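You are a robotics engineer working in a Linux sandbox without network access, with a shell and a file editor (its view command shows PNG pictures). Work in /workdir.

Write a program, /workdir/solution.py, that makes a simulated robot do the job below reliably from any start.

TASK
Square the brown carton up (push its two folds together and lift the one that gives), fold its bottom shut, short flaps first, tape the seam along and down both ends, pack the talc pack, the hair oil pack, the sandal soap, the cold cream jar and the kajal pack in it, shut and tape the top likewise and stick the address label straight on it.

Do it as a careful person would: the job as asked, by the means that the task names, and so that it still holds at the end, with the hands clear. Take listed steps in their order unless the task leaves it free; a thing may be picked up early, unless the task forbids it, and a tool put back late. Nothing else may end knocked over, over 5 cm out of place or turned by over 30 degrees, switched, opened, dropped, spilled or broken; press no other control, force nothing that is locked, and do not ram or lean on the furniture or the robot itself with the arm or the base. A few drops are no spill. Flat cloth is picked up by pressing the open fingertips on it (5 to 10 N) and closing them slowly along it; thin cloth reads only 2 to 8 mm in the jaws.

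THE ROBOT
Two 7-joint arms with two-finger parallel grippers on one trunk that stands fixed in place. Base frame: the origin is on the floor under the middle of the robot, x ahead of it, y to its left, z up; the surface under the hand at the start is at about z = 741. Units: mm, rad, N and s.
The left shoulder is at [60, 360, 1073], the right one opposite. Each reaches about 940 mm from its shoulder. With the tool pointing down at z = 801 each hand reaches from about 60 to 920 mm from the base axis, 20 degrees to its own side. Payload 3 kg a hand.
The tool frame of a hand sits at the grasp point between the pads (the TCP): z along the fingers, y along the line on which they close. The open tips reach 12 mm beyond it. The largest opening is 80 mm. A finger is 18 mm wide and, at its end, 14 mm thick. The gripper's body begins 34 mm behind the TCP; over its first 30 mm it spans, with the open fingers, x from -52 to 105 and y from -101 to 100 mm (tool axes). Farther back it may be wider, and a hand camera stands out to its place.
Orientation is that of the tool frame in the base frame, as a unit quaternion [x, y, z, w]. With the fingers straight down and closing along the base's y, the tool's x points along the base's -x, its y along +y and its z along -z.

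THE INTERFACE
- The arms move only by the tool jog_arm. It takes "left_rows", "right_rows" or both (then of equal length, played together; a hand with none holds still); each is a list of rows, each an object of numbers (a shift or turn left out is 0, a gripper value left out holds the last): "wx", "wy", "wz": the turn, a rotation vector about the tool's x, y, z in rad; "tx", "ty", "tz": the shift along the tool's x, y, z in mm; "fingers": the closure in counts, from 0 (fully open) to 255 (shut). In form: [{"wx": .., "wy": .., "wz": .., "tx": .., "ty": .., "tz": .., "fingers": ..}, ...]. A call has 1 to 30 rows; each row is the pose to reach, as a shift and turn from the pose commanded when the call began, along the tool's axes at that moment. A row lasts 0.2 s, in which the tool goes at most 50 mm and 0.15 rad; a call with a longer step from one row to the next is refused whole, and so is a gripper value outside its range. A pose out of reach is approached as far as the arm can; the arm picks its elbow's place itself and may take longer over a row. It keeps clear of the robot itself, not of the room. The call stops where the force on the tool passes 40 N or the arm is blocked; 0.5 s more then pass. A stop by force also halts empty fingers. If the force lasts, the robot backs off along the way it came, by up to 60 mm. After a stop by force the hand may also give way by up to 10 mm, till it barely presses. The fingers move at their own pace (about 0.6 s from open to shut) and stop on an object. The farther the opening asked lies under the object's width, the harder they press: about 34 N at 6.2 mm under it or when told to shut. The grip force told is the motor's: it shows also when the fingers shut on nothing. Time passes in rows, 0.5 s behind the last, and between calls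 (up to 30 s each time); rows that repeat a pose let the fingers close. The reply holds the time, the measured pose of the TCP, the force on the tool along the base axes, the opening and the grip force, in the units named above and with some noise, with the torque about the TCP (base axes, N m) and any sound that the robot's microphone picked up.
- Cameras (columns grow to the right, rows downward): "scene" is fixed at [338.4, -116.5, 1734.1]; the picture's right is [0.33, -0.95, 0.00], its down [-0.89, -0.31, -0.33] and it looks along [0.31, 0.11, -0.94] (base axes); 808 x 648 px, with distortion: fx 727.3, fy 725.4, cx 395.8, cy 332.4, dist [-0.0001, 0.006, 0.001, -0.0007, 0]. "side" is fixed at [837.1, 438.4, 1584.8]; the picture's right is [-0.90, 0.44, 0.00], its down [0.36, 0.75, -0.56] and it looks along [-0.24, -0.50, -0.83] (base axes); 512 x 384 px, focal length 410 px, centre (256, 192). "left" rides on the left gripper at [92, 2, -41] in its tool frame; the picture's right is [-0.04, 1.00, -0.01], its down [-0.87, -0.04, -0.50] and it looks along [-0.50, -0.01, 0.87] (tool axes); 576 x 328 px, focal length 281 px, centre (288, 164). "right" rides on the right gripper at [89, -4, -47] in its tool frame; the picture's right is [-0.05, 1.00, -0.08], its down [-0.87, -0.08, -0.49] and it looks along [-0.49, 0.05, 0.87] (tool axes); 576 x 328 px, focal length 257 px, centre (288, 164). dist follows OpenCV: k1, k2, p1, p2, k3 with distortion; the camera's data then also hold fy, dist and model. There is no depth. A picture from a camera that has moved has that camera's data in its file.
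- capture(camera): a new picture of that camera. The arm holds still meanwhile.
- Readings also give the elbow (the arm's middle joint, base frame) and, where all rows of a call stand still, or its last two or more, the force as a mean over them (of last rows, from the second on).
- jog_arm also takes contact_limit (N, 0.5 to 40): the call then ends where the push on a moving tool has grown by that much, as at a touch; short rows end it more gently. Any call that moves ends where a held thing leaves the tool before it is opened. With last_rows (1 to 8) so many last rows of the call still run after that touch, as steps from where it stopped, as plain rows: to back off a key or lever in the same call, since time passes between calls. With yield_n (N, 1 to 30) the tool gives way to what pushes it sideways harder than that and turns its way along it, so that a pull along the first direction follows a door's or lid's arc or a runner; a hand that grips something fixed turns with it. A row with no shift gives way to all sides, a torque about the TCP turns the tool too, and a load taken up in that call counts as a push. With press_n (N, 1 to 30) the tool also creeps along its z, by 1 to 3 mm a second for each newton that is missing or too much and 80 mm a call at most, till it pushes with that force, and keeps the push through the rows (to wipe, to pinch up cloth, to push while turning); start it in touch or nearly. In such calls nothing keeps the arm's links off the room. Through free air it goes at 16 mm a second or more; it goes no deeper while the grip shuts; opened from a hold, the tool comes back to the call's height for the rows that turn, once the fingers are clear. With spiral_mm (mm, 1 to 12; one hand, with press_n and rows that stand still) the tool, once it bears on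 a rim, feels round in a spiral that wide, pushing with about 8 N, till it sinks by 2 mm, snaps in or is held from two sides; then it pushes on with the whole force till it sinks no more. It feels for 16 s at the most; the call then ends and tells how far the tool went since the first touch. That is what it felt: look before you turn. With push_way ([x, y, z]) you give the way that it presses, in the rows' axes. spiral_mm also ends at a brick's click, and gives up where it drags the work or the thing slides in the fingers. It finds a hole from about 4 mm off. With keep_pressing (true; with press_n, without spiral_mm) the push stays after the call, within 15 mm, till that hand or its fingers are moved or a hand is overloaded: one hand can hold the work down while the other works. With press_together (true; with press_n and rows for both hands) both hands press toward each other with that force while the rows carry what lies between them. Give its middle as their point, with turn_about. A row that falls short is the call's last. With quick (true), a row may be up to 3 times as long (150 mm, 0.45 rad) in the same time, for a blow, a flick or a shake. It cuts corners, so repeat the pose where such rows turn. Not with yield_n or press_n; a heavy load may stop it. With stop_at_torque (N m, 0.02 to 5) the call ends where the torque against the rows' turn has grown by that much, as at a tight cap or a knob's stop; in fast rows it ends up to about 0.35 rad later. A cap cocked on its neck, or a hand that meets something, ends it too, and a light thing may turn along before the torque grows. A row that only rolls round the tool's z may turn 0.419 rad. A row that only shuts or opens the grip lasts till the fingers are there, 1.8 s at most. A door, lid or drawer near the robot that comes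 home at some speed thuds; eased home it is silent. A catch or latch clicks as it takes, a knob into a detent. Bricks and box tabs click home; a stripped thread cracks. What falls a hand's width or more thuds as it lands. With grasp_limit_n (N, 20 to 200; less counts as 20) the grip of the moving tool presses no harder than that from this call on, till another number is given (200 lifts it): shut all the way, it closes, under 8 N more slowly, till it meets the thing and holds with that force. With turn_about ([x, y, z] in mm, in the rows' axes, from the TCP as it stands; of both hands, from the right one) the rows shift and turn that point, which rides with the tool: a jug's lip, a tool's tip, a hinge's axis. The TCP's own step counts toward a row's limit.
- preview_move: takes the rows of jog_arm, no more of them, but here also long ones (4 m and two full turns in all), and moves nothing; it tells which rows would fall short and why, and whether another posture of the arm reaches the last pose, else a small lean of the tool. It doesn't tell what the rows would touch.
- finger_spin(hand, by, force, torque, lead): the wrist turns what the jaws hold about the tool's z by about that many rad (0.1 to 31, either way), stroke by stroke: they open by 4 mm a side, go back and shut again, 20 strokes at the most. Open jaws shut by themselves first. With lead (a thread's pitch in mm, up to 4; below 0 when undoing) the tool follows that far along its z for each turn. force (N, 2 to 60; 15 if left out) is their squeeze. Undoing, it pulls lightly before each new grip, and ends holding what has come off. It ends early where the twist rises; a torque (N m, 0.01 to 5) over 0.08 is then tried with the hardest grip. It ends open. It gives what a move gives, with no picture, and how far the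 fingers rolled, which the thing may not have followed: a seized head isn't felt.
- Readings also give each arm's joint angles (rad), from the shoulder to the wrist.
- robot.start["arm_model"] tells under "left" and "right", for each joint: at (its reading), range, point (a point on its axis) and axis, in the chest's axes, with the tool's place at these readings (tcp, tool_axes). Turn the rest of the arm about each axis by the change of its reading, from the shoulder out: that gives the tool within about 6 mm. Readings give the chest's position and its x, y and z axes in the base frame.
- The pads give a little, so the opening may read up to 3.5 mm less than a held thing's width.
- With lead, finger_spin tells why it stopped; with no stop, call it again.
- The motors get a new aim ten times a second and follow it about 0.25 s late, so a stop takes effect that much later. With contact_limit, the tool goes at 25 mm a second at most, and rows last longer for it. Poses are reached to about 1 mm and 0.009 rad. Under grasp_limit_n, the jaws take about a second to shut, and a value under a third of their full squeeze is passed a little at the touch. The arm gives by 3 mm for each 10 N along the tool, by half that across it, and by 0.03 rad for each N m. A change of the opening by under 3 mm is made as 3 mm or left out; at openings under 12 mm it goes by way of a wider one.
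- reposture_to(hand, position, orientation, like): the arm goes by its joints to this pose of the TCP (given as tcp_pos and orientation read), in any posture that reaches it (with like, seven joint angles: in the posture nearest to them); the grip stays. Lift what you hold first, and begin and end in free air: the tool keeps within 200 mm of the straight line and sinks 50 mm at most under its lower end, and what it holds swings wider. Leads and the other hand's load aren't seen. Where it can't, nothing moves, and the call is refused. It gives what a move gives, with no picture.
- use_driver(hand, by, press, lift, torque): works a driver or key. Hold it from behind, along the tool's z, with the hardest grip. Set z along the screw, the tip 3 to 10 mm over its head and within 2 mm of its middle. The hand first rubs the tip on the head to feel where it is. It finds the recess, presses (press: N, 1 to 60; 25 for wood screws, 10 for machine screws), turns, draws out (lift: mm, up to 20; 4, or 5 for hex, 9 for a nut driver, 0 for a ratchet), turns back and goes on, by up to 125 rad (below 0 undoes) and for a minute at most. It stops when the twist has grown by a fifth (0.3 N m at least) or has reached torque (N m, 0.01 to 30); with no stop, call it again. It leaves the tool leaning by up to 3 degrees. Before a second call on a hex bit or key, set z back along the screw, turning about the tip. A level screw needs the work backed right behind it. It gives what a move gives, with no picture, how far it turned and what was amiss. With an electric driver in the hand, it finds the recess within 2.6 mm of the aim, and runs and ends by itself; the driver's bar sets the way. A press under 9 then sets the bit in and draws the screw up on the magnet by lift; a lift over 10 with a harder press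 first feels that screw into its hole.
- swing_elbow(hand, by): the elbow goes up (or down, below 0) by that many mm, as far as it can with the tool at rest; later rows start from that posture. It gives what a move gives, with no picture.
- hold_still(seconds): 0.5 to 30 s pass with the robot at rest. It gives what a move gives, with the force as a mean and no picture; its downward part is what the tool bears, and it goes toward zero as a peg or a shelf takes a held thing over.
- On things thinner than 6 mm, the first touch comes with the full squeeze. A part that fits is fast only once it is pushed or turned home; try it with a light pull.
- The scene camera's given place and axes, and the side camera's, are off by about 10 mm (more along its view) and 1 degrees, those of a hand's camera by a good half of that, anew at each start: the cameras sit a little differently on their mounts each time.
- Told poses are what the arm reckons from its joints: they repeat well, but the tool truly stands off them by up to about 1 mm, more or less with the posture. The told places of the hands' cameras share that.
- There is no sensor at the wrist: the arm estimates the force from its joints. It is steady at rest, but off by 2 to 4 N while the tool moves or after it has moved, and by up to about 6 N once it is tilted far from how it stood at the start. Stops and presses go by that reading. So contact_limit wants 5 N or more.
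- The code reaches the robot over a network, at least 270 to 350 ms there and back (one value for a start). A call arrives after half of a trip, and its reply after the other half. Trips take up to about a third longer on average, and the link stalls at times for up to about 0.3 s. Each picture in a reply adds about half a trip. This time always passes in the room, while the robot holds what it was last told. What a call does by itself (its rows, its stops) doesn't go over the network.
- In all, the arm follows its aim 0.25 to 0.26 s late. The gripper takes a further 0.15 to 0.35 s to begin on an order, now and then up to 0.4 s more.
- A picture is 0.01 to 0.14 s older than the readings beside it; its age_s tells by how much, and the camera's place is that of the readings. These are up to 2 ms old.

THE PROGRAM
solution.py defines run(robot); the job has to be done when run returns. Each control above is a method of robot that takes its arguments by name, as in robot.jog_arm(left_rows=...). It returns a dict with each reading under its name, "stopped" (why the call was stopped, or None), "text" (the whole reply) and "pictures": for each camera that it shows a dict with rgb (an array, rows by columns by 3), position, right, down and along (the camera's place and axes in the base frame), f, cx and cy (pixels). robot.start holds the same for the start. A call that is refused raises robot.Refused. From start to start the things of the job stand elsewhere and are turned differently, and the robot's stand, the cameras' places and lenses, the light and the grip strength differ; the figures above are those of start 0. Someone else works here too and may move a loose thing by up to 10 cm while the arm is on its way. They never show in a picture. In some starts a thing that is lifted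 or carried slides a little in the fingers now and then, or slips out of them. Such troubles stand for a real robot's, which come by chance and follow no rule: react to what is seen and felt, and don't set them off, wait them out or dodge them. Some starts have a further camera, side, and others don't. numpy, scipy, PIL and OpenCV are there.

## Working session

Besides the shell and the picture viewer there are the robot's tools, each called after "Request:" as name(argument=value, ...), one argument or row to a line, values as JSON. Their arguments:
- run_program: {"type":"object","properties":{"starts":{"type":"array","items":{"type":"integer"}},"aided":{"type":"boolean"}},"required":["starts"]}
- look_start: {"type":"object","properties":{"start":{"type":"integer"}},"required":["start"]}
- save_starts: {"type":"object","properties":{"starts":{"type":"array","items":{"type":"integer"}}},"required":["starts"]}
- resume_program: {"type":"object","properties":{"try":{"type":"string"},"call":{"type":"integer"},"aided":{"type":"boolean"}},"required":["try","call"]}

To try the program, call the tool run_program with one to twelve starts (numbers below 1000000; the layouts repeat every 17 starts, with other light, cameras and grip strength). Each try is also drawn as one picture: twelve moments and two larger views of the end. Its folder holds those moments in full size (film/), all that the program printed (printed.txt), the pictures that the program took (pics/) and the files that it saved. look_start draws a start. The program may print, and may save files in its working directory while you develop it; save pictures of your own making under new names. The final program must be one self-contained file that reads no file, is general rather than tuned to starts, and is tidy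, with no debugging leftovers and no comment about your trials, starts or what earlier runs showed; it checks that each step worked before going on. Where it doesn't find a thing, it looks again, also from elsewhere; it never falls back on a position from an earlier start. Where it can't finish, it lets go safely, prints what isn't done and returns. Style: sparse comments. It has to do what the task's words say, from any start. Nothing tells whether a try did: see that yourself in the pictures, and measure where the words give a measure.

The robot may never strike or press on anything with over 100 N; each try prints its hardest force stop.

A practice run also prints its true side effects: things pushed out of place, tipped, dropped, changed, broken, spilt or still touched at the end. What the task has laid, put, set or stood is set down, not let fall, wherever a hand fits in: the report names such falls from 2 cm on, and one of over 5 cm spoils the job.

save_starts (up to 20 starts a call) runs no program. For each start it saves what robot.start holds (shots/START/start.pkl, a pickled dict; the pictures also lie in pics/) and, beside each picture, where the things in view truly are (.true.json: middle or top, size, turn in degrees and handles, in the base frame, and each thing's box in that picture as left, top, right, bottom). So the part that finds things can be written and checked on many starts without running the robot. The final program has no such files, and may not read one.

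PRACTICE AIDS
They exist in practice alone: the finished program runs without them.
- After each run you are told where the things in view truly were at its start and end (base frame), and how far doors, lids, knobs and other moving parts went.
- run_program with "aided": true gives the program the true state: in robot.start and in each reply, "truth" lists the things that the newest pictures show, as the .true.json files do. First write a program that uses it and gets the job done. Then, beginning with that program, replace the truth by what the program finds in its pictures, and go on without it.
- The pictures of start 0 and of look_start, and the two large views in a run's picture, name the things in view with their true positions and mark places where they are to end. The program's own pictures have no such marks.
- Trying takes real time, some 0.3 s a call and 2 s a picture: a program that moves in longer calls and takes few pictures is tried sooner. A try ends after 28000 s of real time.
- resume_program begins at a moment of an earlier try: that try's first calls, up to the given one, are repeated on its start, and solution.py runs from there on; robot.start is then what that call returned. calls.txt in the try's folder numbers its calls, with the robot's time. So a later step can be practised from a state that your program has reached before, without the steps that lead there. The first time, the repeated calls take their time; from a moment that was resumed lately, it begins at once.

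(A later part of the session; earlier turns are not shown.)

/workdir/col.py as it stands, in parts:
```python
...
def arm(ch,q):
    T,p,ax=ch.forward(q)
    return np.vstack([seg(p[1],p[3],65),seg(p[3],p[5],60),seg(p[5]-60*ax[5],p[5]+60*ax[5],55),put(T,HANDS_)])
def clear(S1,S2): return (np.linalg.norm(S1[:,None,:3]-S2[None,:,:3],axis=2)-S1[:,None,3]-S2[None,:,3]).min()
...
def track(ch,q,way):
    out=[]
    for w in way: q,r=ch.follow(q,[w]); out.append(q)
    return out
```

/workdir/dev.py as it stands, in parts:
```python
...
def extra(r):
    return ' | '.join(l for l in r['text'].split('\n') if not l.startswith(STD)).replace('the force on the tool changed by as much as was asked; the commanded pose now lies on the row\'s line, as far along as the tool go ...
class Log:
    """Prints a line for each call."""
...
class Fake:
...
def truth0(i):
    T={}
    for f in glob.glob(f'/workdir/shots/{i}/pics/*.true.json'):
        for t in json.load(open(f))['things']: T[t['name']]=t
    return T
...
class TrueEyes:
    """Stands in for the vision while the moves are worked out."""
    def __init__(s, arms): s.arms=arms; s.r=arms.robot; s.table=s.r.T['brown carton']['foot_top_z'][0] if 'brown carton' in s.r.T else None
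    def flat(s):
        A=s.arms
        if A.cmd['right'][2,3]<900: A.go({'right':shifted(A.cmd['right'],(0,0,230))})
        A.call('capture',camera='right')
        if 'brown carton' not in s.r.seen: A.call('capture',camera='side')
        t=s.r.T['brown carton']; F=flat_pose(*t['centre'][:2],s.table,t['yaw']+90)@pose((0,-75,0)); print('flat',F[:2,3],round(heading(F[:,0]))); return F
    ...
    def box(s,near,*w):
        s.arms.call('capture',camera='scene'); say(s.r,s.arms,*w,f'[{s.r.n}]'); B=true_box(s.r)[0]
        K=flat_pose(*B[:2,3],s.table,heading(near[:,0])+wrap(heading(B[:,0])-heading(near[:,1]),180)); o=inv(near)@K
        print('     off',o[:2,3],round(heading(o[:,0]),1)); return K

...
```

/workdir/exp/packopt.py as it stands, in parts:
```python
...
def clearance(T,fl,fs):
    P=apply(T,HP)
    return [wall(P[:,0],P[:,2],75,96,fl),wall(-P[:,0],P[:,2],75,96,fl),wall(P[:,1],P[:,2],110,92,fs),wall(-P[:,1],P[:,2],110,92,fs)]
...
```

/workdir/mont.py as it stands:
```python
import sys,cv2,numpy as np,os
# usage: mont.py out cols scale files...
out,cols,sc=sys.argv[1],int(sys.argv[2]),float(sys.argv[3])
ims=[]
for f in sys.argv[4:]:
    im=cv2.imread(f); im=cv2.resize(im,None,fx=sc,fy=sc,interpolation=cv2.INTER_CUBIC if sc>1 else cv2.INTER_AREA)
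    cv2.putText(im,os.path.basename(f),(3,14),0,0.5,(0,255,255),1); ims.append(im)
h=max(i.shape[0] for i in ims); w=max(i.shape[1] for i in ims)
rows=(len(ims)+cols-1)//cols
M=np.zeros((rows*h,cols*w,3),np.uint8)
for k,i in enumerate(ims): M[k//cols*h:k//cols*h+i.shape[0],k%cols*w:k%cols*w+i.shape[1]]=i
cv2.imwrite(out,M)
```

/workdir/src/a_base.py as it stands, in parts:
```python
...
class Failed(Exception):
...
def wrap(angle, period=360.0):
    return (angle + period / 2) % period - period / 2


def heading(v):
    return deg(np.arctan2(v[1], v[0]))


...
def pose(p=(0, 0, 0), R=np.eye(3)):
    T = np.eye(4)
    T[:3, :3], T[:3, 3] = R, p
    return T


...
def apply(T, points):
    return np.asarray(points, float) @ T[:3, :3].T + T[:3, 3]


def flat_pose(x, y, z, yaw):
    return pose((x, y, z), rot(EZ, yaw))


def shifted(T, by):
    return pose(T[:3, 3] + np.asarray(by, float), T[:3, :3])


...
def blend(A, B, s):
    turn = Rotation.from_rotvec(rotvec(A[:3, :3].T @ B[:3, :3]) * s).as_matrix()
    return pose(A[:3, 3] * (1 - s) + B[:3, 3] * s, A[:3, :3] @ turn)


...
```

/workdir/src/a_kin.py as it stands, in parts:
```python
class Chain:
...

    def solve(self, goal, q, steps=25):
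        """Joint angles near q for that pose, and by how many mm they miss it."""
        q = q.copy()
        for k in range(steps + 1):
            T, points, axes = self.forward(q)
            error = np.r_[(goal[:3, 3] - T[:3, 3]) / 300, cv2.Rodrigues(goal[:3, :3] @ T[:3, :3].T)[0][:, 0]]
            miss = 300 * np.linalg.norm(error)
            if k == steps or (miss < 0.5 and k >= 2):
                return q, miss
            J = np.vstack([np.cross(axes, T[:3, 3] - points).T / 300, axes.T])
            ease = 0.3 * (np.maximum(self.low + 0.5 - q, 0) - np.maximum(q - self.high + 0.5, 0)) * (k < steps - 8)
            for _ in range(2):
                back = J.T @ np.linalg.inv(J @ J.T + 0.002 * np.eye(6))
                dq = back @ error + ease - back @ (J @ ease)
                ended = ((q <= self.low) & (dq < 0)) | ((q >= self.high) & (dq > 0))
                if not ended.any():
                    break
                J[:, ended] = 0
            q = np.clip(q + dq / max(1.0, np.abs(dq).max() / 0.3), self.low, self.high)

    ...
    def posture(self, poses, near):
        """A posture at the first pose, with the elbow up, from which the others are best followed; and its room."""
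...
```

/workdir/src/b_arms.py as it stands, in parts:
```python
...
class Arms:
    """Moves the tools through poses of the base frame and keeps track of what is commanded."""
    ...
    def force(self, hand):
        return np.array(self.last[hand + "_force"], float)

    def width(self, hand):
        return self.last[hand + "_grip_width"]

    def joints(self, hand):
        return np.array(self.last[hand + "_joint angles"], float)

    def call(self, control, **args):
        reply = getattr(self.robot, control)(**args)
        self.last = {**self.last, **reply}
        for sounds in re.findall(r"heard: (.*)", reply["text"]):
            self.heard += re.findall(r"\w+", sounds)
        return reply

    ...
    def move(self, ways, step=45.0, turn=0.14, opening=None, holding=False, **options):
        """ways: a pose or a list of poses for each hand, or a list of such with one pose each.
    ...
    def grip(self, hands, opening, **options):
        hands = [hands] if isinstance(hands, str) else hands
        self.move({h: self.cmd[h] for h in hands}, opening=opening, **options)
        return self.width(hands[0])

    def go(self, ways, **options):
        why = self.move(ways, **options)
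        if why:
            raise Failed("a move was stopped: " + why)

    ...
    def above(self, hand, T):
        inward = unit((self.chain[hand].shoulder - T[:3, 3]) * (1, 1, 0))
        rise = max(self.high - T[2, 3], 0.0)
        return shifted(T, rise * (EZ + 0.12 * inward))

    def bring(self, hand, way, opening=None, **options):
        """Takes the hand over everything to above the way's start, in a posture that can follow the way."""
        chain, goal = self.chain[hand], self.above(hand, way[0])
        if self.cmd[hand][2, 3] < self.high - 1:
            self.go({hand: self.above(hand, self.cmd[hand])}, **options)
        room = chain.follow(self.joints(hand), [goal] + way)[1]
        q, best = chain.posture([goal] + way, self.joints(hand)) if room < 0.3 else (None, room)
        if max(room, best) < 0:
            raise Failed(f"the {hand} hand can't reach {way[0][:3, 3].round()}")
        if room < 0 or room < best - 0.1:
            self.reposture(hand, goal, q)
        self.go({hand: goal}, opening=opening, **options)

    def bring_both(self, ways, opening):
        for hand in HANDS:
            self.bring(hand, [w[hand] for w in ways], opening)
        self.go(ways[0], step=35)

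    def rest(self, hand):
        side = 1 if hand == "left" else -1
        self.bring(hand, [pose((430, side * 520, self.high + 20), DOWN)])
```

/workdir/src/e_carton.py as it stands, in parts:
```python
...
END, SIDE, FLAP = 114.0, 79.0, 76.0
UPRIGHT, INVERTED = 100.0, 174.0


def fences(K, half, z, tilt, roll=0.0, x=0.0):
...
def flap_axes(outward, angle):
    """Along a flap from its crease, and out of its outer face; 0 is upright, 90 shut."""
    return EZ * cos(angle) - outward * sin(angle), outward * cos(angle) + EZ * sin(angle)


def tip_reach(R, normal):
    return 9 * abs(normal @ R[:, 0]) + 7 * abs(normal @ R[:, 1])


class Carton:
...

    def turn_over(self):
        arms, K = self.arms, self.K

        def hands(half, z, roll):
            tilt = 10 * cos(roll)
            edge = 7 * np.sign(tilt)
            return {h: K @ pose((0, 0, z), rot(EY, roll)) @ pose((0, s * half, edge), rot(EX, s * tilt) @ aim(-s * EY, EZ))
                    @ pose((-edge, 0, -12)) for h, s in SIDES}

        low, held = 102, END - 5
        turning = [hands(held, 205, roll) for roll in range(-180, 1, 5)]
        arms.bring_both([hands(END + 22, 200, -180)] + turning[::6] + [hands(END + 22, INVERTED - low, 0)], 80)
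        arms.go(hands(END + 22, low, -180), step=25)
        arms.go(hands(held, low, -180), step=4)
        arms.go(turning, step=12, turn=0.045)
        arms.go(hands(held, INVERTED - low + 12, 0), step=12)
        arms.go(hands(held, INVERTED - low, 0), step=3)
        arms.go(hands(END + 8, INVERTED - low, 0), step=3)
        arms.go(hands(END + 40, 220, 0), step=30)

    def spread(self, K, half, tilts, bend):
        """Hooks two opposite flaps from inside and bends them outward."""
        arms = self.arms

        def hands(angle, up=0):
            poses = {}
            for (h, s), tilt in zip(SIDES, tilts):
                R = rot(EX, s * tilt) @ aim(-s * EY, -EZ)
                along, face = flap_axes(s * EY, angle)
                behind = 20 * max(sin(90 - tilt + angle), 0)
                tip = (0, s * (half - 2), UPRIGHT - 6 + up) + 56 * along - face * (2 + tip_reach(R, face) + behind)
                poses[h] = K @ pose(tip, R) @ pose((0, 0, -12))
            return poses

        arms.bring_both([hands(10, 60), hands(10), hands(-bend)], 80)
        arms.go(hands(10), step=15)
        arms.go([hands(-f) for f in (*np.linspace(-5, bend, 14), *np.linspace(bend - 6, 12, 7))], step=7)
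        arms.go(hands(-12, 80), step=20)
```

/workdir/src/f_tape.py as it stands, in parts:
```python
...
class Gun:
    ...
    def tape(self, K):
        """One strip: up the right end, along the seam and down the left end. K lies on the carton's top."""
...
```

```bash
cd /workdir && cat > /tmp/t.py <<'EOF'
import sys; sys.path.insert(0,'/workdir')
from col import *
np.set_printoptions(precision=2)
A=Arms(Fake(0))
def hands(K,half,tilts,angle, up=0):
    poses = {}
    for (h, s), tilt in zip(SIDES, tilts):
        R = rot(EX, s * tilt) @ aim(-s * EY, -EZ)
        along, face = flap_axes(s * EY, angle)
        behind = 20 * max(sin(90 - tilt + angle), 0)
        tip = (0, s * (half - 2), UPRIGHT - 6 + up) + 56 * along - face * (2 + tip_reach(R, face) + behind)
        poses[h] = K @ pose(tip, R) @ pose((0, 0, -12))
    return poses
for yaw,half,tilts in ((98,SIDE,(62,84)),(98,SIDE,(50,84)),(70,SIDE,(62,80)),(55,SIDE,(66,78)),(-40,SIDE,(80,62)),(-25,SIDE,(76,66)),(50,END,(72,80)),(65,END,(66,82)),(-20,END,(76,72))):
  for x,z in ((640,745),(680,733)):
    K=flat_pose(x,-280,z,yaw); way=[hands(K,half,tilts,10,60),hands(K,half,tilts,10),hands(K,half,tilts,-80)]
    Q={};R=[]
    for h in HANDS:
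        w=[p[h] for p in way]; w=[A.above(h,w[0])]+w
        q,r=A.chain[h].posture(w,A.joints(h)); Q[h]=track(A.chain[h],q,w); R.append(r)
    print(yaw,half,tilts,x,np.array(R),[round(clear(arm(A.chain['left'],a),arm(A.chain['right'],b))) for a,b in zip(Q['left'],Q['right'])])
EOF
python /tmp/t.py
```

```text
98 79.0 (62, 84) 640 [0.28 0.5 ] [-78, -52, -33, 6]
98 79.0 (62, 84) 680 [-9.    0.48] [-79, -86, -83, -32]
98 79.0 (50, 84) 640 [0.4 0.5] [-42, -6, 12, 35]
98 79.0 (50, 84) 680 [0.17 0.48] [-55, -16, 3, 8]
70 79.0 (62, 80) 640 [0.41 0.54] [13, 14, 20, 87]
70 79.0 (62, 80) 680 [0.4  0.47] [11, 10, 16, 69]
55 79.0 (66, 78) 640 [0.31 0.54] [30, 28, 28, 139]
55 79.0 (66, 78) 680 [0.31 0.56] [31, 28, 28, 131]
-40 79.0 (80, 62) 640 [-9.    0.23] [77, 53, 36, 130]
-40 79.0 (80, 62) 680 [-9.    0.24] [82, 59, 46, 136]
-25 79.0 (76, 66) 640 [-9.    0.31] [50, 52, 48, 173]
-25 79.0 (76, 66) 680 [-9.    0.32] [88, 76, 66, 158]
50 114.0 (72, 80) 640 [0.31 0.53] [70, 67, 67, 171]
50 114.0 (72, 80) 680 [0.31 0.49] [71, 67, 67, 164]
65 114.0 (66, 82) 640 [0.36 0.54] [44, 45, 52, 114]
65 114.0 (66, 82) 680 [0.36 0.23] [42, 42, 47, 95]
-20 114.0 (76, 72) 640 [-9.    0.45] [109, 89, 74, 216]
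-20 114.0 (76, 72) 680 [-9.    0.34] [116, 110, 101, 197]
```

```bash
cd /workdir
cat > /tmp/t2.py <<'EOF'
exec(open('/tmp/t.py').read().split('for yaw,half')[0])
for x,z in ((635,745),(660,730)):
  for yaw in (-8,0,8):
    K=flat_pose(x,-280,z,yaw)
    def hs(half, z, roll):
        tilt = cos(roll) * 10
        edge = 7 * np.sign(tilt)
        return {h: K @ pose((0, 0, z), rot(EY, roll)) @ pose((0, s * half, edge), rot(EX, s * tilt) @ aim(-s * EY, EZ)) @ pose((-edge, 0, -12)) for h, s in SIDES}
    o=[]
    for way in ([hs(SIDE+22,200,-180),hs(SIDE,102,-180)]+[hs(SIDE,205,-r) for r in range(180,-1,-30)]+[hs(SIDE,72,0)],[hands(K,SIDE,(64,72),10,60),hands(K,SIDE,(64,72),10),hands(K,SIDE,(64,72),-85)]):
      for h in HANDS:
        w=[p[h] for p in way]; w=[A.above(h,w[0])]+w
        o.append(A.chain[h].posture(w,A.joints(h))[1])
    print(x,yaw,np.array(o))
EOF
python /tmp/t2.py
```

```text
635 -8 [0.47 0.76 0.42 0.37]
635 0 [0.51 0.76 0.37 0.41]
635 8 [0.43 0.67 0.3  0.45]
660 -8 [0.34 0.76 0.21 0.38]
660 0 [0.47 0.67 0.38 0.42]
660 8 [0.44 0.57 0.31 0.45]
```

```bash
cd /workdir
cat > /tmp/t3.py <<'EOF'
import sys; sys.path.insert(0,'/workdir/exp')
from packopt import *
for fl,fs in ((36,36),(42,42)):
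    print(fl,fs)
    for name,y,base,w,h,fall in (('talc',42,10,52,28,10),('oil',-32,10,36,34,10),('wide',-12,10,30,30,6),('soap',-12,6,50,25,12),('jar',-12,32,50,32,3),('kajal',52,38,24,19,8)):
        best=[]
        for lean,roll,x in itertools.product(range(0,36,5),range(0,36,3),range(-30,44,3)):
            ro=roll*np.sign(y)
            zc=base+max(h/2+fall,h/2*cos(ro)+w/2*abs(sin(ro))+3)
            T=pose((x,y,zc),rot(EX,ro))@pose((0,0,h/2-2),rot(EY,-lean)@aim(-EZ,EX))
            if name in('talc','oil') and x>27: continue
            c=clearance(T,fl,fs); best.append((min(c)+.2*min(c[:2])+.2*min(c[2:])-.1*roll-.1*lean,lean,roll,x,np.round(c),round(zc-base-h/2),T[:3,3].round()))
        print('  ',name,*max(best,key=lambda b:b[0])[1:])
EOF
python /tmp/t3.py
```

```text
36 36
   talc 30 30 15 [ 4.  4. 11. 11.] 14 [15. 36. 49.]
   oil 30 24 18 [ 6.  7.  6. 11.] 10 [ 18. -26.  51.]
   wide 30 12 18 [7. 7. 6. 7.] 6 [18. -9. 44.]
   soap 30 12 18 [6. 7. 6. 7.] 12 [ 18. -10.  41.]
   jar 20 9 6 [13. 14. 14. 15.] 7 [  6. -10.  69.]
   kajal 30 33 18 [ 8.  7. 15. 22.] 8 [18. 48. 62.]
42 42
   talc 30 27 18 [ 6.  7.  8. 14.] 13 [18. 37. 48.]
   oil 30 21 21 [ 9. 10. 12.  7.] 10 [ 21. -27.  51.]
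   wide 30 12 21 [ 8. 10.  6.  7.] 6 [21. -9. 44.]
   soap 30 12 18 [9. 7. 6. 7.] 12 [ 18. -10.  41.]
   jar 20 9 9 [16. 16. 14. 16.] 7 [  9. -10.  69.]
   kajal 35 33 27 [14. 12. 16. 23.] 8 [27. 48. 62.]
```

```bash
cd /workdir && python - <<'EOF'
from dev import *
T=truth0(13)
for n,t in T.items():
    if 'carton' not in n: print(t)
names=set()
for i in range(34): names|=set(truth0(i))
print([n for n in names if 'flap' not in n])
EOF
```

```text
{'name': 'talc pack', 'centre': [846.0, -1.0, 747.0], 'size': [99.0, 49.0, 28.0], 'yaw': -8.0, 'tilt': 0, 'foot_top_z': [733.0, 761.0], 'box': [195, 268, 236, 326]}
{'name': 'hair oil pack', 'centre': [584.0, 14.0, 750.0], 'size': [102.0, 34.0, 34.0], 'yaw': 125.0, 'tilt': 0, 'foot_top_z': [733.0, 767.0], 'box': [131, 97, 230, 188]}
{'name': 'sandal soap', 'centre': [597.0, 115.0, 746.0], 'size': [74.0, 47.0, 25.0], 'yaw': 62.0, 'tilt': 0, 'foot_top_z': [733.0, 758.0], 'box': [237, 111, 321, 182]}
{'name': 'cold cream jar', 'centre': [683.0, 210.0, 751.0], 'size': [51.0, 51.0, 35.0], 'yaw': -65.0, 'tilt': 0, 'foot_top_z': [733.0, 768.0], 'box': [342, 183, 391, 233]}
{'name': 'kajal pack', 'centre': [746.0, -17.0, 742.0], 'size': [80.0, 23.0, 19.0], 'yaw': -84.0, 'tilt': 0, 'foot_top_z': [733.0, 752.0], 'box': [158, 235, 224, 264]}
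{'name': 'address label', 'centre': [827.0, 122.0, 808.0], 'size': [76.0, 114.0, 0.0], 'yaw': -84.0, 'tilt': 0, 'foot_top_z': [807.0, 809.0], 'box': [260, 297, 329, 328]}
{'name': 'label feeder', 'centre': [853.0, 125.0, 770.0], 'size': [120.0, 118.0, 75.0], 'yaw': -84.0, 'tilt': 0, 'foot_top_z': [733.0, 808.0], 'box': [250, 263, 346, 328]}
['brown carton inside', 'brown carton back wall', 'cold cream jar', 'brown carton right wall', 'brown carton', 'sandal soap', 'label feeder', 'red tape gun', 'talc pack', 'brown carton left wall', 'address label', 'kajal pack', 'hair oil pack']
```

View /workdir/v/all.png

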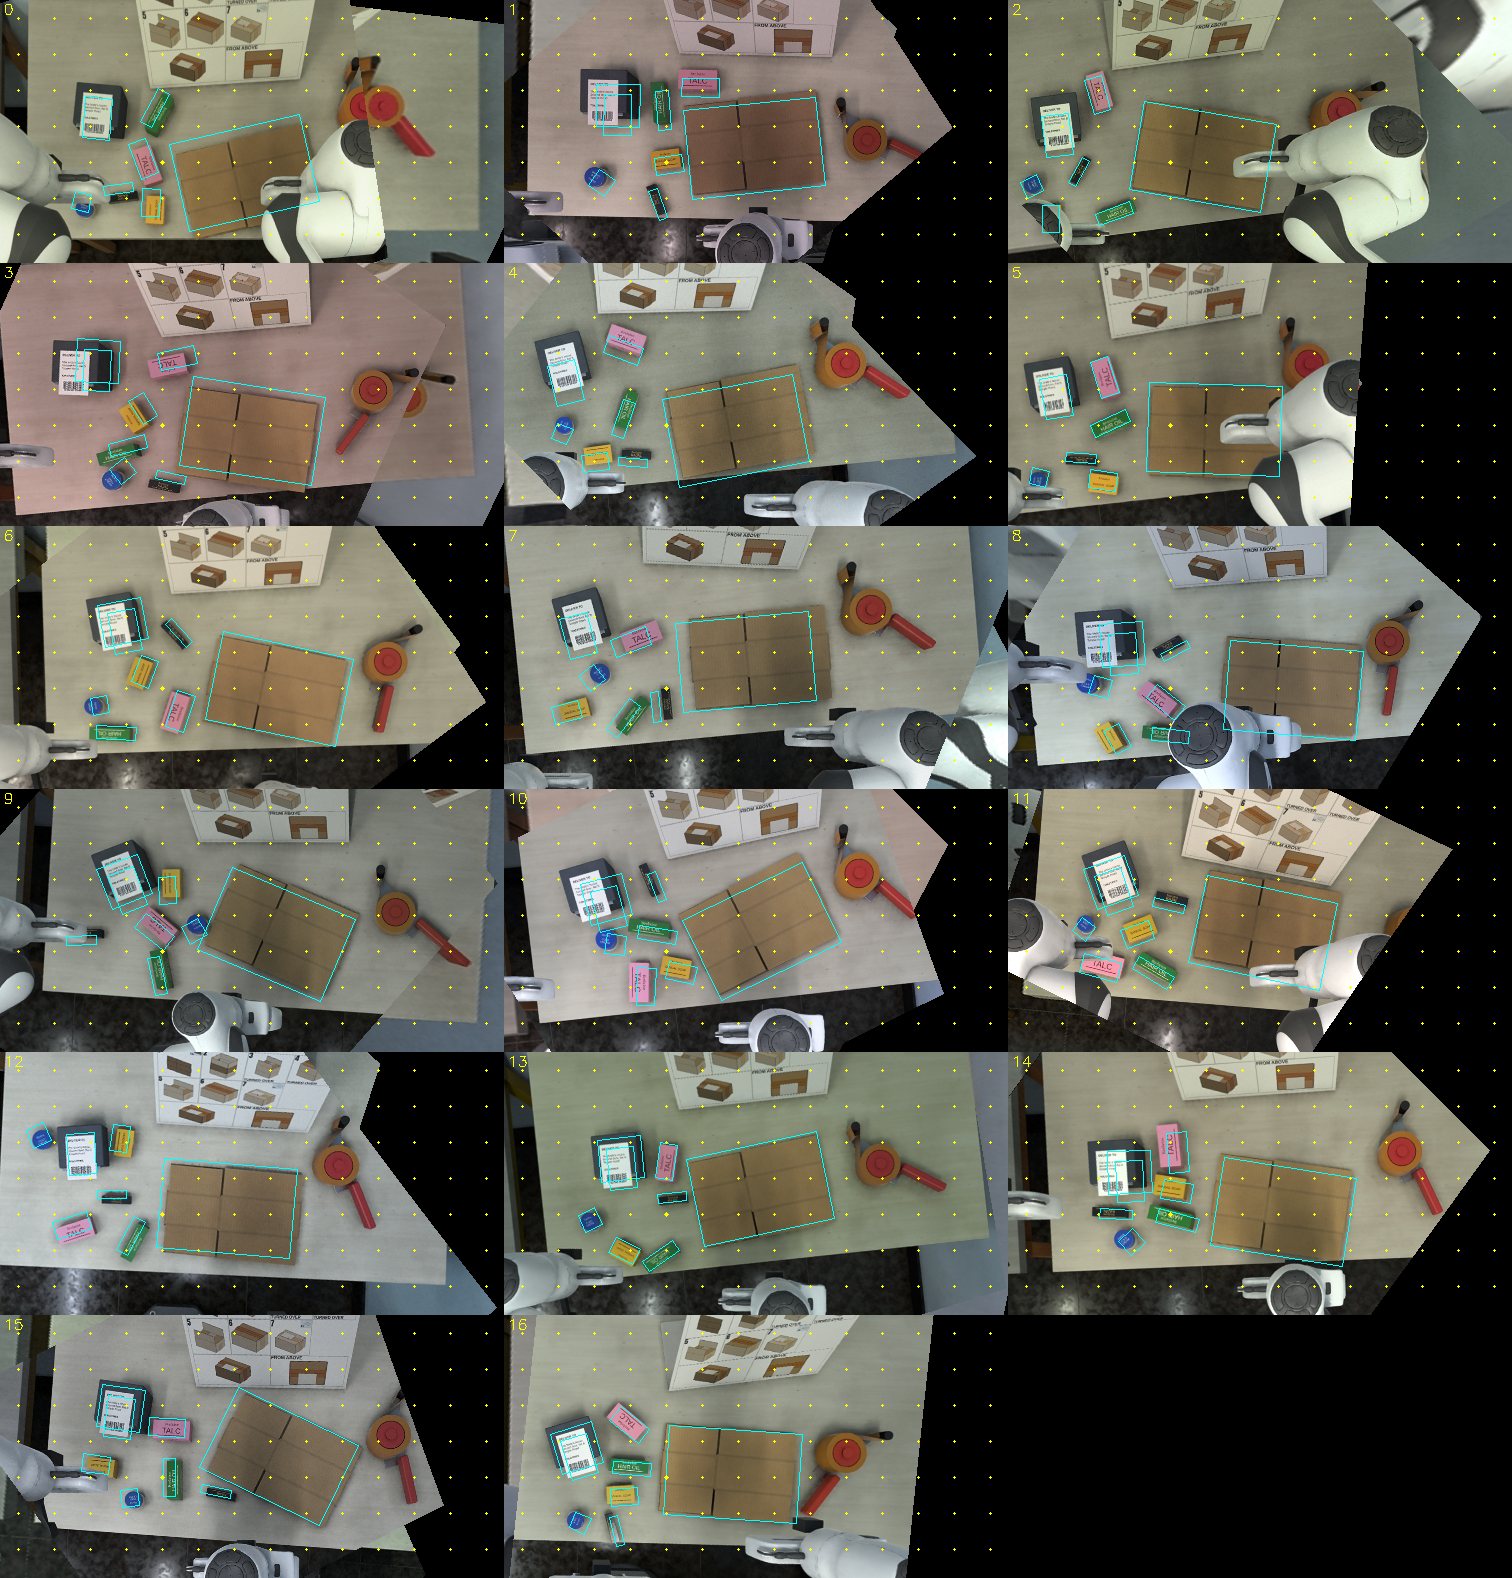

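```bash
cd /workdir && python - <<'EOF'
p='src/e_carton.py'; s=open(p).read()
a=s.index("    def turn_over(self):"); b=s.index("    def spread(")
s=s[:a]+'''    def turn_over(self, goal):
        """Takes the carton by its long walls, which face the hands, and sets it on its taped bottom."""
        arms, start, end = self.arms, self.K @ ACROSS, goal @ ACROSS

        def hands(K, half, z, roll):
            tilt = 10 * cos(roll)
            edge = 7 * np.sign(tilt)
            return {h: K @ pose((0, 0, z), rot(EY, roll)) @ pose((0, s * half, edge), rot(EX, s * tilt) @ aim(-s * EY, EZ))
                    @ pose((-edge, 0, -12)) for h, s in SIDES}

        low, held = 102, SIDE - 5
        turning = [hands(blend(end, start, -roll / 180), held, 205, roll) for roll in range(-180, 1, 5)]
        arms.bring_both([hands(start, SIDE + 25, 200, -180)] + turning[::6] + [hands(end, held, INVERTED - low, 0)], 80)
        arms.go(hands(start, SIDE + 22, low, -180), step=25)
        arms.go(hands(start, held, low, -180), step=4)
        arms.go(turning, step=12, turn=0.045)
        arms.go(hands(end, held, INVERTED - low + 12, 0), step=12)
        arms.go(hands(end, held, INVERTED - low + 1, 0), step=3)
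        arms.go(hands(end, SIDE + 8, INVERTED - low + 1, 0), step=3)
        arms.go(hands(end, SIDE + 60, 220, 0), step=30)
        self.K = goal

    def swing(self, goal):
        """Turns the open carton round by its near short flap."""
        arms, goal = self.arms, goal @ flat_pose(0, 0, 0, 180)
        hold = pose((0, END - 2, UPRIGHT + FLAP - 24), aim(-EZ, EX))
        way = [blend(self.K, goal, s) @ hold for s in np.linspace(0, 1, 20)]
        arms.bring("right", way, 36)
        arms.go({"right": way[0]}, step=20)
        arms.grip("right", 0, grasp_limit_n=20)
        arms.go({"right": way}, step=10, turn=0.06)
        arms.grip("right", 36)
        self.K = goal @ flat_pose(0, 0, 0, 180)

'''+s[b:]
s=s.replace("UPRIGHT, INVERTED = 100.0, 174.0\n","UPRIGHT, INVERTED = 100.0, 174.0\nACROSS = flat_pose(0, 0, 0, -90)\n")
open(p,'w').write(s)
p='src/a_kin.py'; s=open(p).read()
s=s.replace('''    def solve(self''','''    def span(self, T):
        """From the shoulder to the wrist; the stretched arm has 720."""
        v = T[:3, 3] - 207 * T[:3, 2] - self.shoulder
        along = v @ T[:3, 2]
        return np.hypot(along, np.linalg.norm(v - along * T[:3, 2]) - 88)

    def solve(self''')
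open(p,'w').write(s)
EOF
cat > src/d_shapes.py <<'EOF'


# ---------------------------------------------------------------- shapes

def lattice(xs, ys, zs, pitch=13.0):
    axes = [np.linspace(a, b, int(np.ceil(abs(b - a) / pitch)) + 1) for a, b in (xs, ys, zs)]
    return np.stack(np.meshgrid(*axes), -1).reshape(-1, 3)


HAND = np.vstack([lattice((-18, 18), (-101, 101), (-34, -100), 19), lattice((80, 105), (-14, 14), (-41, -80), 28),
                  lattice((-52, -30), (-21, 21), (-40, -82), 22), lattice((-45, 45), (-88, 45), (-105, -260), 45)])


def hand_points(opening):
    fingers = [(x, s * (opening / 2 + y), z) for x in (-9, 0, 9) for s in (-1, 1)
               for y, z in ((0, 12), (14, 12), (18, -2), (22, -16), (26, -30))]
    return np.vstack([HAND, fingers])


class Block:
    """Something on the table: a frame under its middle, x along its length, and its size."""

    def __init__(self, T, size):
        self.T, self.size = T, np.array(size, float)

    def distance(self, points):
        p = np.abs(apply(inv(self.T), points)) - self.size * (0.5, 0.5, 1)
        return np.linalg.norm(np.maximum(p, 0), axis=-1) + np.minimum(p.max(-1), 0)

    def footprint(self):
        x, y = self.size[:2] / 2
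        return apply(self.T, lattice((-x, x), (-y, y), (0, 0)))


def clearance(points, blocks):
    return min((b.distance(points).min() for b in blocks), default=np.inf)
EOF
cat > src/g_goods.py <<'EOF'


# ---------------------------------------------------------------- the goods

TALC, OIL, SOAP, JAR, KAJAL = GOODS = ("talc pack", "hair oil pack", "sandal soap", "cold cream jar", "kajal pack")
PACKING_LEAN = 32


def hold_on(size, yaw, lean, ahead=0.0):
    """The tool in a thing's frame, closing across it and leaning back from the camera's side."""
    return flat_pose(0, 0, 0, yaw) @ pose((ahead, 0, max(size[2] - 4, 17.5)), rot(EY, -lean) @ aim(-EZ, EX))


class Goods:
    def __init__(self, arms, eyes):
        self.arms, self.eyes = arms, eyes
        self.loose, self.fixed = eyes.goods, eyes.fixed

    def others(self, name):
        return [b for n, b in self.loose.items() if n != name] + list(self.fixed.values())

    def holds(self, name, T, hands, leans, margin=4.0):
        """The hands and holds that reach the thing at T and keep clear of all else, the easiest first."""
        size, found = self.loose[name].size, []
        points, others = hand_points(size[1] + 16), self.others(name)
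        for hand in hands:
            for lean in leans:
                for yaw in range(0, 360, 20 if name == JAR else 180):
                    hold = hold_on(size, yaw, lean, 0 if name == JAR else lean / 5)
                    span = self.arms.chain[hand].span(T @ hold)
                    room = clearance(apply(T @ hold, points), others) if span < 695 - 2 * margin else -1
                    if room >= margin:
                        found.append((max(span, 600) / 10 + lean / 10 - min(room, 15), hand, hold))
        return [(hand, hold) for _, hand, hold in sorted(found, key=lambda f: f[0])]

    def reaches(self, hand, way):
        return self.arms.chain[hand].posture([self.arms.above(hand, way[0])] + way, self.arms.joints(hand))[1] > 0.1

    def spots(self, name, barred):
        """Free places for the thing, the nearest first."""
        thing, spots = self.loose[name], []
        for x in np.arange(540, 900, 25):
            for y in np.arange(-200, 400, 25):
                for yaw in (10, 45):
                    T = flat_pose(x, y, thing.T[2, 3], yaw)
                    points = Block(T, thing.size).footprint()
                    if self.eyes.on_table(points) and clearance(points, self.others(name) + barred) > 30:
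                        spots.append(T)
        return sorted(spots, key=lambda T: gap(T, thing.T)[0])

    def plan_shift(self, name, barred):
        """A hand, its hold and a place, if possible one from which the right hand can pack the thing."""
        thing, spots = self.loose[name], self.spots(name, barred)
        points = hand_points(thing.size[1] + 16)
        good = [T for T in spots if self.holds(name, T, ["right"], [PACKING_LEAN], 10)]
        for spot in good + spots * bool(barred):
            for hand, hold in self.holds(name, thing.T, HANDS, (0, 16, 32))[:6]:
                turns = [spot @ flat_pose(0, 0, 0, yaw) for yaw in range(0, 360, 30 if name == JAR else 180)]
                for T in sorted(turns, key=lambda T: gap(T, thing.T)[1]):
                    if (self.arms.chain[hand].span(T @ hold) < 685 and clearance(apply(T @ hold, points), self.others(name)) > 8
                            and self.reaches(hand, [thing.T @ hold, T @ hold])):
                        return hand, hold, T
        return None

    def hover(self, name, hand, hold, then, opening):
        """Looks at the thing from just before that hold; False if it isn't where it was."""
        arms, was = self.arms, self.loose[name]
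        arms.rest(HANDS[hand == "left"])
        before = was.T @ pose((0, 0, 60)) @ hold @ pose((0, 0, -60))
        arms.bring(hand, [before, was.T @ hold] + then, opening)
        arms.go({hand: before})
        moved, turned = gap(was.T, self.eyes.good(name, hand).T)
        return moved < 8 and turned < 0.15

    def pick(self, name, hand, hold, then):
        arms = self.arms
        if not self.hover(name, hand, hold, then, self.loose[name].size[1] + 16):
            return False
        thing = self.loose[name]
        arms.go({hand: shifted(thing.T @ hold, 45 * EZ)}, step=25)
        if not arms.move({hand: thing.T @ hold}, step=5, contact_limit=8):
            if abs(arms.grip(hand, 0, grasp_limit_n=20) - thing.size[1] + 1) < 6:
                arms.move({hand: shifted(thing.T @ hold, 12 * EZ)}, step=3, holding=True)
                if arms.width(hand) > 10:
                    return True
        arms.grip(hand, thing.size[1] + 16)
        return False

    def shift(self, name, hand, hold, spot):
        arms = self.arms
        if self.pick(name, hand, hold, [spot @ hold]):
            thing = self.loose[name]
            load = np.vstack([apply(hold, hand_points(thing.size[1])), Block(np.eye(4), thing.size).footprint()])
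            for height in range(12, 220, 14):
                way = [shifted(blend(thing.T, spot, s), height * EZ) for s in np.linspace(0, 1, 16)]
                if clearance(np.vstack([apply(T, load) for T in way]), self.others(name)) > 10:
                    break
            arms.go({hand: [way[0] @ hold, way[-1] @ hold, shifted(spot @ hold, 12 * EZ)]}, step=20, turn=0.09)
            arms.move({hand: spot @ hold}, step=4, contact_limit=7)
            arms.grip(hand, thing.size[1] + 16)
            arms.go({hand: shifted(spot @ hold, 60 * EZ)}, step=20)
            self.loose[name] = Block(spot, thing.size)

    def draw_out(self, name):
        """Slides a hemmed-in thing by its top to where the fingers fit round it."""
        arms, thing, others = self.arms, self.loose[name], self.others(name)
        near = min(clearance(thing.footprint(), others), 6) - 1
        for distance in range(20, 170, 15):
            for course in range(0, 360, 15):
                way = [shifted(thing.T, d * rot(EZ, course)[:, 0]) for d in np.linspace(0, distance, 6)]
                swept = np.vstack([Block(T, thing.size).footprint() for T in way])
                if clearance(swept, others) < near or not self.eyes.on_table(way[-1][None, :3, 3]):
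                    continue
                for hand, _ in self.holds(name, way[-1], HANDS, (0, 16, 32), 12)[:1]:
                    for yaw in (90, 270, 0, 180):
                        hold = flat_pose(0, 0, 0, yaw) @ pose((0, 0, thing.size[2] + 12), DOWN)
                        if (clearance(np.vstack([apply(T @ hold, HAND) for T in way]), others) > 3
                                and self.reaches(hand, [way[0] @ hold, way[-1] @ hold])):
                            if self.hover(name, hand, hold, [way[-1] @ hold], 20 if yaw % 180 else 0):
                                arms.go({hand: shifted(way[0] @ hold, 12 * EZ)}, step=20)
                                arms.move({hand: shifted(way[0] @ hold, -8 * EZ)}, step=2, contact_limit=5)
                                arms.move({hand: way[-1] @ inv(way[0]) @ arms.cmd[hand]}, step=6, press_n=6)
                                self.loose[name] = Block(way[-1], thing.size)
                            return
        raise Failed(f"no hand gets at the {name}")

    def make_room(self, zone):
        for _ in range(14):
            inside = [n for n, b in self.loose.items() if clearance(b.footprint(), zone) < 0]
            if not inside:
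                return
            plans = ((n, self.plan_shift(n, zone)) for n in inside)
            name, plan = next(((n, p) for n, p in plans if p), (inside[0], None))
            self.shift(name, *plan) if plan else self.draw_out(name)
        raise Failed("the goods can't be moved off the place for the carton")

    def pack(self, name, K, x, y, base, roll):
        """Lays the thing across the carton; the hand rolls so that it reaches toward an end."""
        arms = self.arms

        def inside(size):
            middle = base + max(size[2] / 2 + 9, (size[2] * cos(roll) + size[1] * abs(sin(roll))) / 2 + 3)
            return K @ pose((x, y, middle), rot(EX, roll)) @ pose((0, 0, -size[2] / 2)) @ hold_on(size, 0, PACKING_LEAN)

        for _ in range(9):
            thing = self.loose[name]
            holds = (hold for _, hold in self.holds(name, thing.T, ["right"], [PACKING_LEAN]))
            hold = next((h for h in holds if self.reaches("right", [thing.T @ h, inside(thing.size)])), None)
            if hold is None:
                plan = self.plan_shift(name, [])
                self.shift(name, *plan) if plan else self.draw_out(name)
            elif self.pick(name, "right", hold, [inside(thing.size)]):
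                thing = self.loose.pop(name)
                goal = inside(thing.size)
                over = [shifted(T, (K[2, 3] + 230 - T[2, 3]) * EZ) for T in (thing.T @ hold, goal)]
                arms.go({"right": over + [shifted(goal, 70 * EZ)]}, step=22, turn=0.09)
                why = arms.move({"right": goal}, step=5, contact_limit=9); print('   placed', name, why, gap(arms.cmd['right'], goal)[0], arms.force('right'))
                arms.grip("right", arms.width("right") + 9)
                arms.go({"right": shifted(arms.cmd["right"], 14 * (EZ - goal[:3, 2] @ K[:3, 1] * K[:3, 1] * 1.2))}, step=4)
                arms.go({"right": over[1]}, step=20)
                return thing
        raise Failed(f"the {name} can't be picked up")
EOF
python - <<'EOF'
p='/workdir/dev.py'; s=open(p).read()
s=s.replace("    def flat(s):\n","""    def stock(s,i):
        T=truth0(i); s.goods={n:s.block(T[n]) for n in GOODS}
        s.fixed={'feeder':s.block(T['label feeder']),'label':Block(s.block(T['address label']).T,(76,114,76))}
    def block(s,t): return Block(flat_pose(*t['centre'][:2],s.table,t['yaw']),t['size'])
    def on_table(s,P): return P[:,0].min()>570 and P[:,1].max()<300 and P[:,0].max()<900
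    def good(s,name,hand):
        s.arms.call('capture',camera=hand); b=s.block(s.r.T[name]); was=s.goods[name]
        y=heading(was.T[:,0]); b.T=flat_pose(*b.T[:3,3],y if name==JAR else y+wrap(heading(b.T[:,0])-y,180))
        print('   good',name,hand,b.T[:2,3],round(heading(b.T[:,0])),s.r.n); s.goods[name]=b; return b
    def flat(s):
""")
open(p,'w').write(s)
p='/workdir/src/b_arms.py'; s=open(p).read()
s=s.replace("""        self.bring(hand, [pose((430, side * 520, self.high + 20), DOWN)])""","""        place = pose((430, side * 520, self.high + 20), DOWN)
        if gap(self.cmd[hand], place)[0] > 20:
            self.bring(hand, [place])""")
open(p,'w').write(s)
EOF
grep -n "" runs/054_start13/calls.txt | sed -n '170,186p' | cut -c1-60; grep -n "taped" runs/054_start13/printed.txt | cut -c1-200 | tail -1
```

```text
170:170 404.3 s jog_arm
171:171 405.8 s jog_arm
172:172 407.4 s jog_arm
173:173 407.8 s capture
174:174 409.2 s jog_arm
175:175 413.4 s reposture_to
176:176 415.1 s jog_arm
177:177 417.1 s jog_arm
178:178 420.3 s reposture_to
179:179 421.8 s jog_arm
180:180 423.6 s jog_arm
181:181 425.3 s jog_arm
182:182 428.0 s jog_arm
183:183 433.9 s jog_arm
184:184 437.0 s jog_arm
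185:185 437.4 s capture
186:186 439.0 s jog_arm
7:taped [60] L [-0.6  0.4  1.5] R [ 0.3 -0.9  1.8] a=87 [ 650 -277  857] yaw173 xz-0 zz-90 bb90 fb90 lb90 rb90
```

```bash
cd /workdir && cat >> src/g_goods.py <<'EOF'

    def widen(self, K):
        """Opens the fingers between the packs, to make a bed for the next."""
        arms = self.arms
        low = K @ pose((18, -7, 44), rot(EX, -10) @ rot(EY, -PACKING_LEAN) @ aim(-EZ, EX))
        arms.go({"right": shifted(low, 70 * EZ)}, step=25, opening=0)
        why = arms.move({"right": low}, step=5, contact_limit=9); print('   widen', why)
        arms.grip("right", 70)
        arms.grip("right", 55)
        arms.go({"right": shifted(low, 180 * EZ)}, step=20)
EOF
cat > solution.py <<'EOF'
import sys; sys.path.insert(0,'/workdir')
from dev import *
def run(robot):
    robot = Log(robot, 2); A = Arms(robot); E=TrueEyes(A); E.table=733; E.stock(13); C=Carton(A,E); G=Gun(A,E); P=Goods(A,E)
    W=flat_pose(665,-280,E.table,8); robot.frame=W
    def where():
        A.call('capture',camera='right')
        print('   ',*[f"{n[:4]} {apply(inv(C.K),robot.T[n]['centre']).round()} {wrap(robot.T[n]['yaw']-heading(C.K[:,0]),180):.0f} t{robot.T[n]['tilt']}" for n in GOODS if n not in P.loose])
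    try:
        C.K=E.box(flat_pose(650,-280,733,82),'taped')
        C.turn_over(flat_pose(650,-280,733,92)); C.K=E.box(C.K,'turned')
        C.spread(C.K@ACROSS,SIDE,(64,72),80); C.K=E.box(C.K,'long')
        A.rest('left'); C.swing(W); C.K=E.box(C.K,'swung')
        C.spread(C.K,END,(72,78),80); C.K=E.box(C.K,'short')
        E.fixed['carton']=Block(C.K,(250,320,162))
        for name,*at in ((TALC,17,42,10,29),(OIL,19,-32,10,-23),(SOAP,19,-11,8,-11),(JAR,14,-15,32,-11),(KAJAL,20,52,38,32)):
            P.pack(name,C.K,*at); where()
            if name==OIL: P.widen(C.K); where()
        C.K=E.box(C.K,'packed')
    except Failed as e: print('FAILED',robot.n,e,extra(A.last))
EOF
```

```text
(no output)
```

Request:
resume_program(
  try="054_start13",
  call=173,
  aided=true,
)

```text
start 13: the program ran to its end; ended at 498 s after 34 calls; force stops 0; side effects: none; picture: runs/058_start13/film.png
truly, at the start (base frame, mm): brown carton middle [754.0, -189.0, 735.0], turned -78.0 degrees; talc pack middle [846.0, -1.0, 747.0], turned -8.0 degrees; brown carton inside top [713.0, -198.0, 811.0], turned -78.0 degrees; hair oil pack middle [584.0, 14.0, 750.0], turned 125.0 degrees; sandal soap middle [597.0, 115.0, 746.0], turned 62.0 degrees; cold cream jar middle [683.0, 210.0, 751.0], turned -65.0 degrees; kajal pack middle [746.0, -17.0, 742.0], turned -84.0 degrees; address label middle [827.0, 122.0, 808.0], turned -84.0 degrees; brown carton front bottom flap middle [670.0, -207.0, 735.0], turned to 0.0 degrees (shut 90.0, open 0.0); brown carton left bottom flap middle [666.0, -172.0, 741.0], turned to 0.0 degrees (shut 90.0, open 0.0); brown carton back bottom flap middle [701.0, -353.0, 744.0], turned to 0.0 degrees (shut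 90.0, open 0.0); brown carton right bottom flap middle [712.0, -387.0, 737.0], turned to -0.0 degrees (shut 90.0, open 0.0); label feeder middle [853.0, 125.0, 770.0], turned -84.0 degrees; brown carton left wall middle [747.0, -155.0, 741.0], turned to 2.0 degrees (shut 90.0, open 0.0); brown carton back wall middle [785.0, -336.0, 744.0], turned to 178.0 degrees (shut 90.0, open 0.0); brown carton left top flap middle [828.0, -138.0, 741.0], turned to 0.0 degrees (shut 90.0, open 0.0)
truly, at the end (base frame, mm): brown carton middle [655.0, -359.0, 783.0], turned -178.0 degrees; talc pack middle [846.0, -1.0, 747.0], turned -8.0 degrees; brown carton inside top [652.0, -282.0, 741.0], turned -178.0 degrees; hair oil pack middle [584.0, 14.0, 750.0], turned 125.0 degrees; sandal soap middle [597.0, 115.0, 746.0], turned 62.0 degrees; cold cream jar middle [683.0, 210.0, 751.0], turned -65.0 degrees; kajal pack middle [746.0, -17.0, 742.0], turned -84.0 degrees; address label middle [827.0, 122.0, 808.0], turned -84.0 degrees; brown carton right top flap middle [537.0, -287.0, 865.0], turned to -0.0 degrees (shut 90.0, open 0.0); brown carton back top flap middle [642.0, -182.0, 861.0], turned to -38.0 degrees (shut 90.0, open 0.0); brown carton front top flap middle [656.0, -382.0, 861.0], turned to -37.9 degrees (shut 90.0, open 0.0); brown carton right wall middle [537.0, -286.0, 783.0], turned to 87.4 degrees (shut 90.0, open 0.0); brown carton left top flap middle [761.0, -278.0, 865.0], turned to -0.0 degrees (shut 90.0, open 0.0); brown carton back wall middle [643.0, -206.0, 783.0], turned to 92.6 degrees (shut 90.0, open 0.0); brown carton right bottom flap middle [575.0, -284.0, 738.0], turned to 89.9 degrees (shut 90.0, open 0.0); brown carton back bottom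 flap middle [644.0, -244.0, 735.0], turned to 90.2 degrees (shut 90.0, open 0.0)
truly, parts that move: brown carton front bottom flap turns from 90 (shut) to 0 (open) degrees: 0 at the start, 0 to 90.3 on the way, 90.2 at the end; brown carton left bottom flap turns from 90 (shut) to 0 (open) degrees: 0 at the start, 0 to 90 on the way, 89.9 at the end; brown carton back bottom flap turns from 90 (shut) to 0 (open) degrees: 0 at the start, 0 to 90.3 on the way, 90.2 at the end; brown carton right bottom flap turns from 90 (shut) to 0 (open) degrees: -0 at the start, -0 to 90 on the way, 89.9 at the end; brown carton left wall turns from 90 (shut) to 0 (open) degrees: 2 at the start, 2 to 87.4 on the way, 87.4 at the end; brown carton back wall turns from 90 (shut) to 0 (open) degrees: 178 at the start, 92.6 to 178 on the way, 92.6 at the end; brown carton left top flap turns from 90 (shut) to 0 (open) degrees: 0 at the start, 0 to 0 on the way, -0 at the end; brown carton back top flap turns from 90 (shut) to 0 (open) degrees: 0.3 at the start, -53.2 to 1.6 on the way, -38 at the end
taped [1] L [-1.8  0.1  0.7] R [-0.5 -1.5 -0.5] a=87 [ 651 -276  857] yaw174 xz-0 zz-90 bb90 fb90 lb90 rb90
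     off [4.  0.1] 1.5
turned [17] L [-1.   0.9  3.3] R [ 0.1 -3.7  5.8] a=87 [ 649 -279  783] yaw2 xz0 zz90 bb90 bt1 fb90
     off [0.6 1. ] 0.1
long [29] L [-0.9  0.6 -0.6] R [ 1.2 -1.4  1.2] a=87 [ 649 -282  783] yaw2 xz-0 zz90 bt-38 fb90 ft-38
     off [-2.8  0.1] -0.0
FAILED 34 a move was stopped: out of reach right hand out of reach, approached as far as the arm can: row 1 (row 1: joint 2, 7 at its end (1 is at the shoulder); short by 19.0 mm and 0.017 rad)
```

```bash
cd /workdir && tail -18 runs/058_start13/calls.txt | tr '\n' ';'; ls runs/058_start13/ runs/058_start13/film; python mont.py v/m.png 2 0.7 $(ls runs/058_start13/film/* | tail -6 | head -4)
```

```text
190 456.1 s capture;191 457.7 s jog_arm;192 461.4 s reposture_to;193 462.5 s jog_arm;194 464.0 s jog_arm;195 468.0 s reposture_to;196 469.0 s jog_arm;197 470.7 s jog_arm;198 472.4 s jog_arm;199 479.4 s jog_arm;200 481.6 s jog_arm;201 483.4 s jog_arm;202 483.8 s capture;203 485.2 s jog_arm;204 489.7 s jog_arm;205 491.0 s jog_arm;206 496.6 s jog_arm;207 497.8 s jog_arm;runs/058_start13/:
calls.txt
film
film.png
pics
printed.txt
solution.py

runs/058_start13/film:
00_286s.png
01_304s.png
02_321s.png
03_358s.png
04_377s.png
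05_400s.png
06_409s.png
07_409s.png
08_435s.png
09_482s.png
10_484s.png
11_498s.png
```

View /workdir/v/m.png

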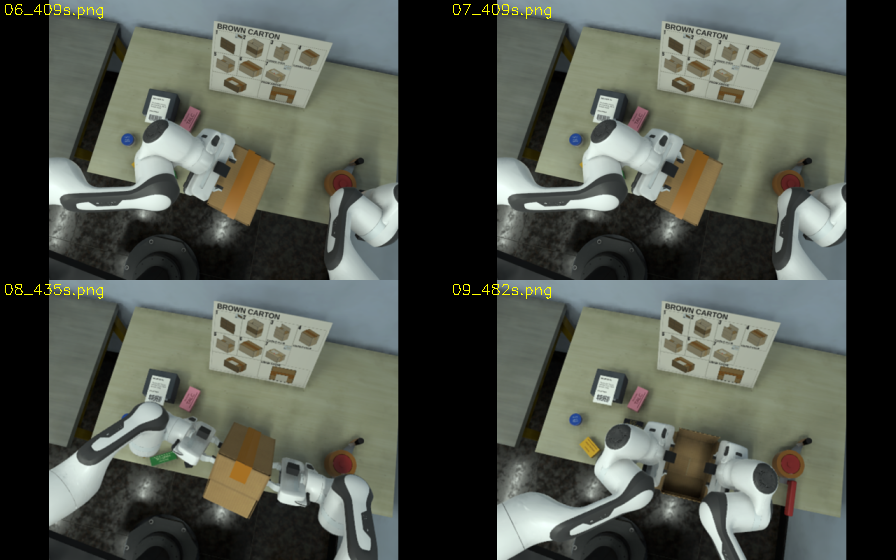

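```bash
cd /workdir && python - <<'EOF'
p='src/b_arms.py'; s=open(p).read()
s=s.replace("""        q, best = chain.posture([goal] + way, self.joints(hand)) if room < 0.3 else (None, room)
""","""        if gap(self.cmd[hand], goal)[1] > 2.6:
            room = -1.0
        q, best = chain.posture([goal] + way, self.joints(hand)) if room < 0.3 else (None, room)
""")
open(p,'w').write(s)
p='src/e_carton.py'; s=open(p).read()
s=s.replace("UPRIGHT + FLAP - 24), aim(-EZ, EX))","UPRIGHT + FLAP - 24), DOWN)")
open(p,'w').write(s)
p='solution.py'; s=open(p).read()
a=s.index("        C.K=E.box(flat_pose(650,-280,733,82)"); b=s.index("        A.rest('left')")
s=s[:a]+"        C.K=E.box(flat_pose(650,-280,733,92),'long')\n"+s[b:]
open(p,'w').write(s)
EOF
```

```text
(no output)
```

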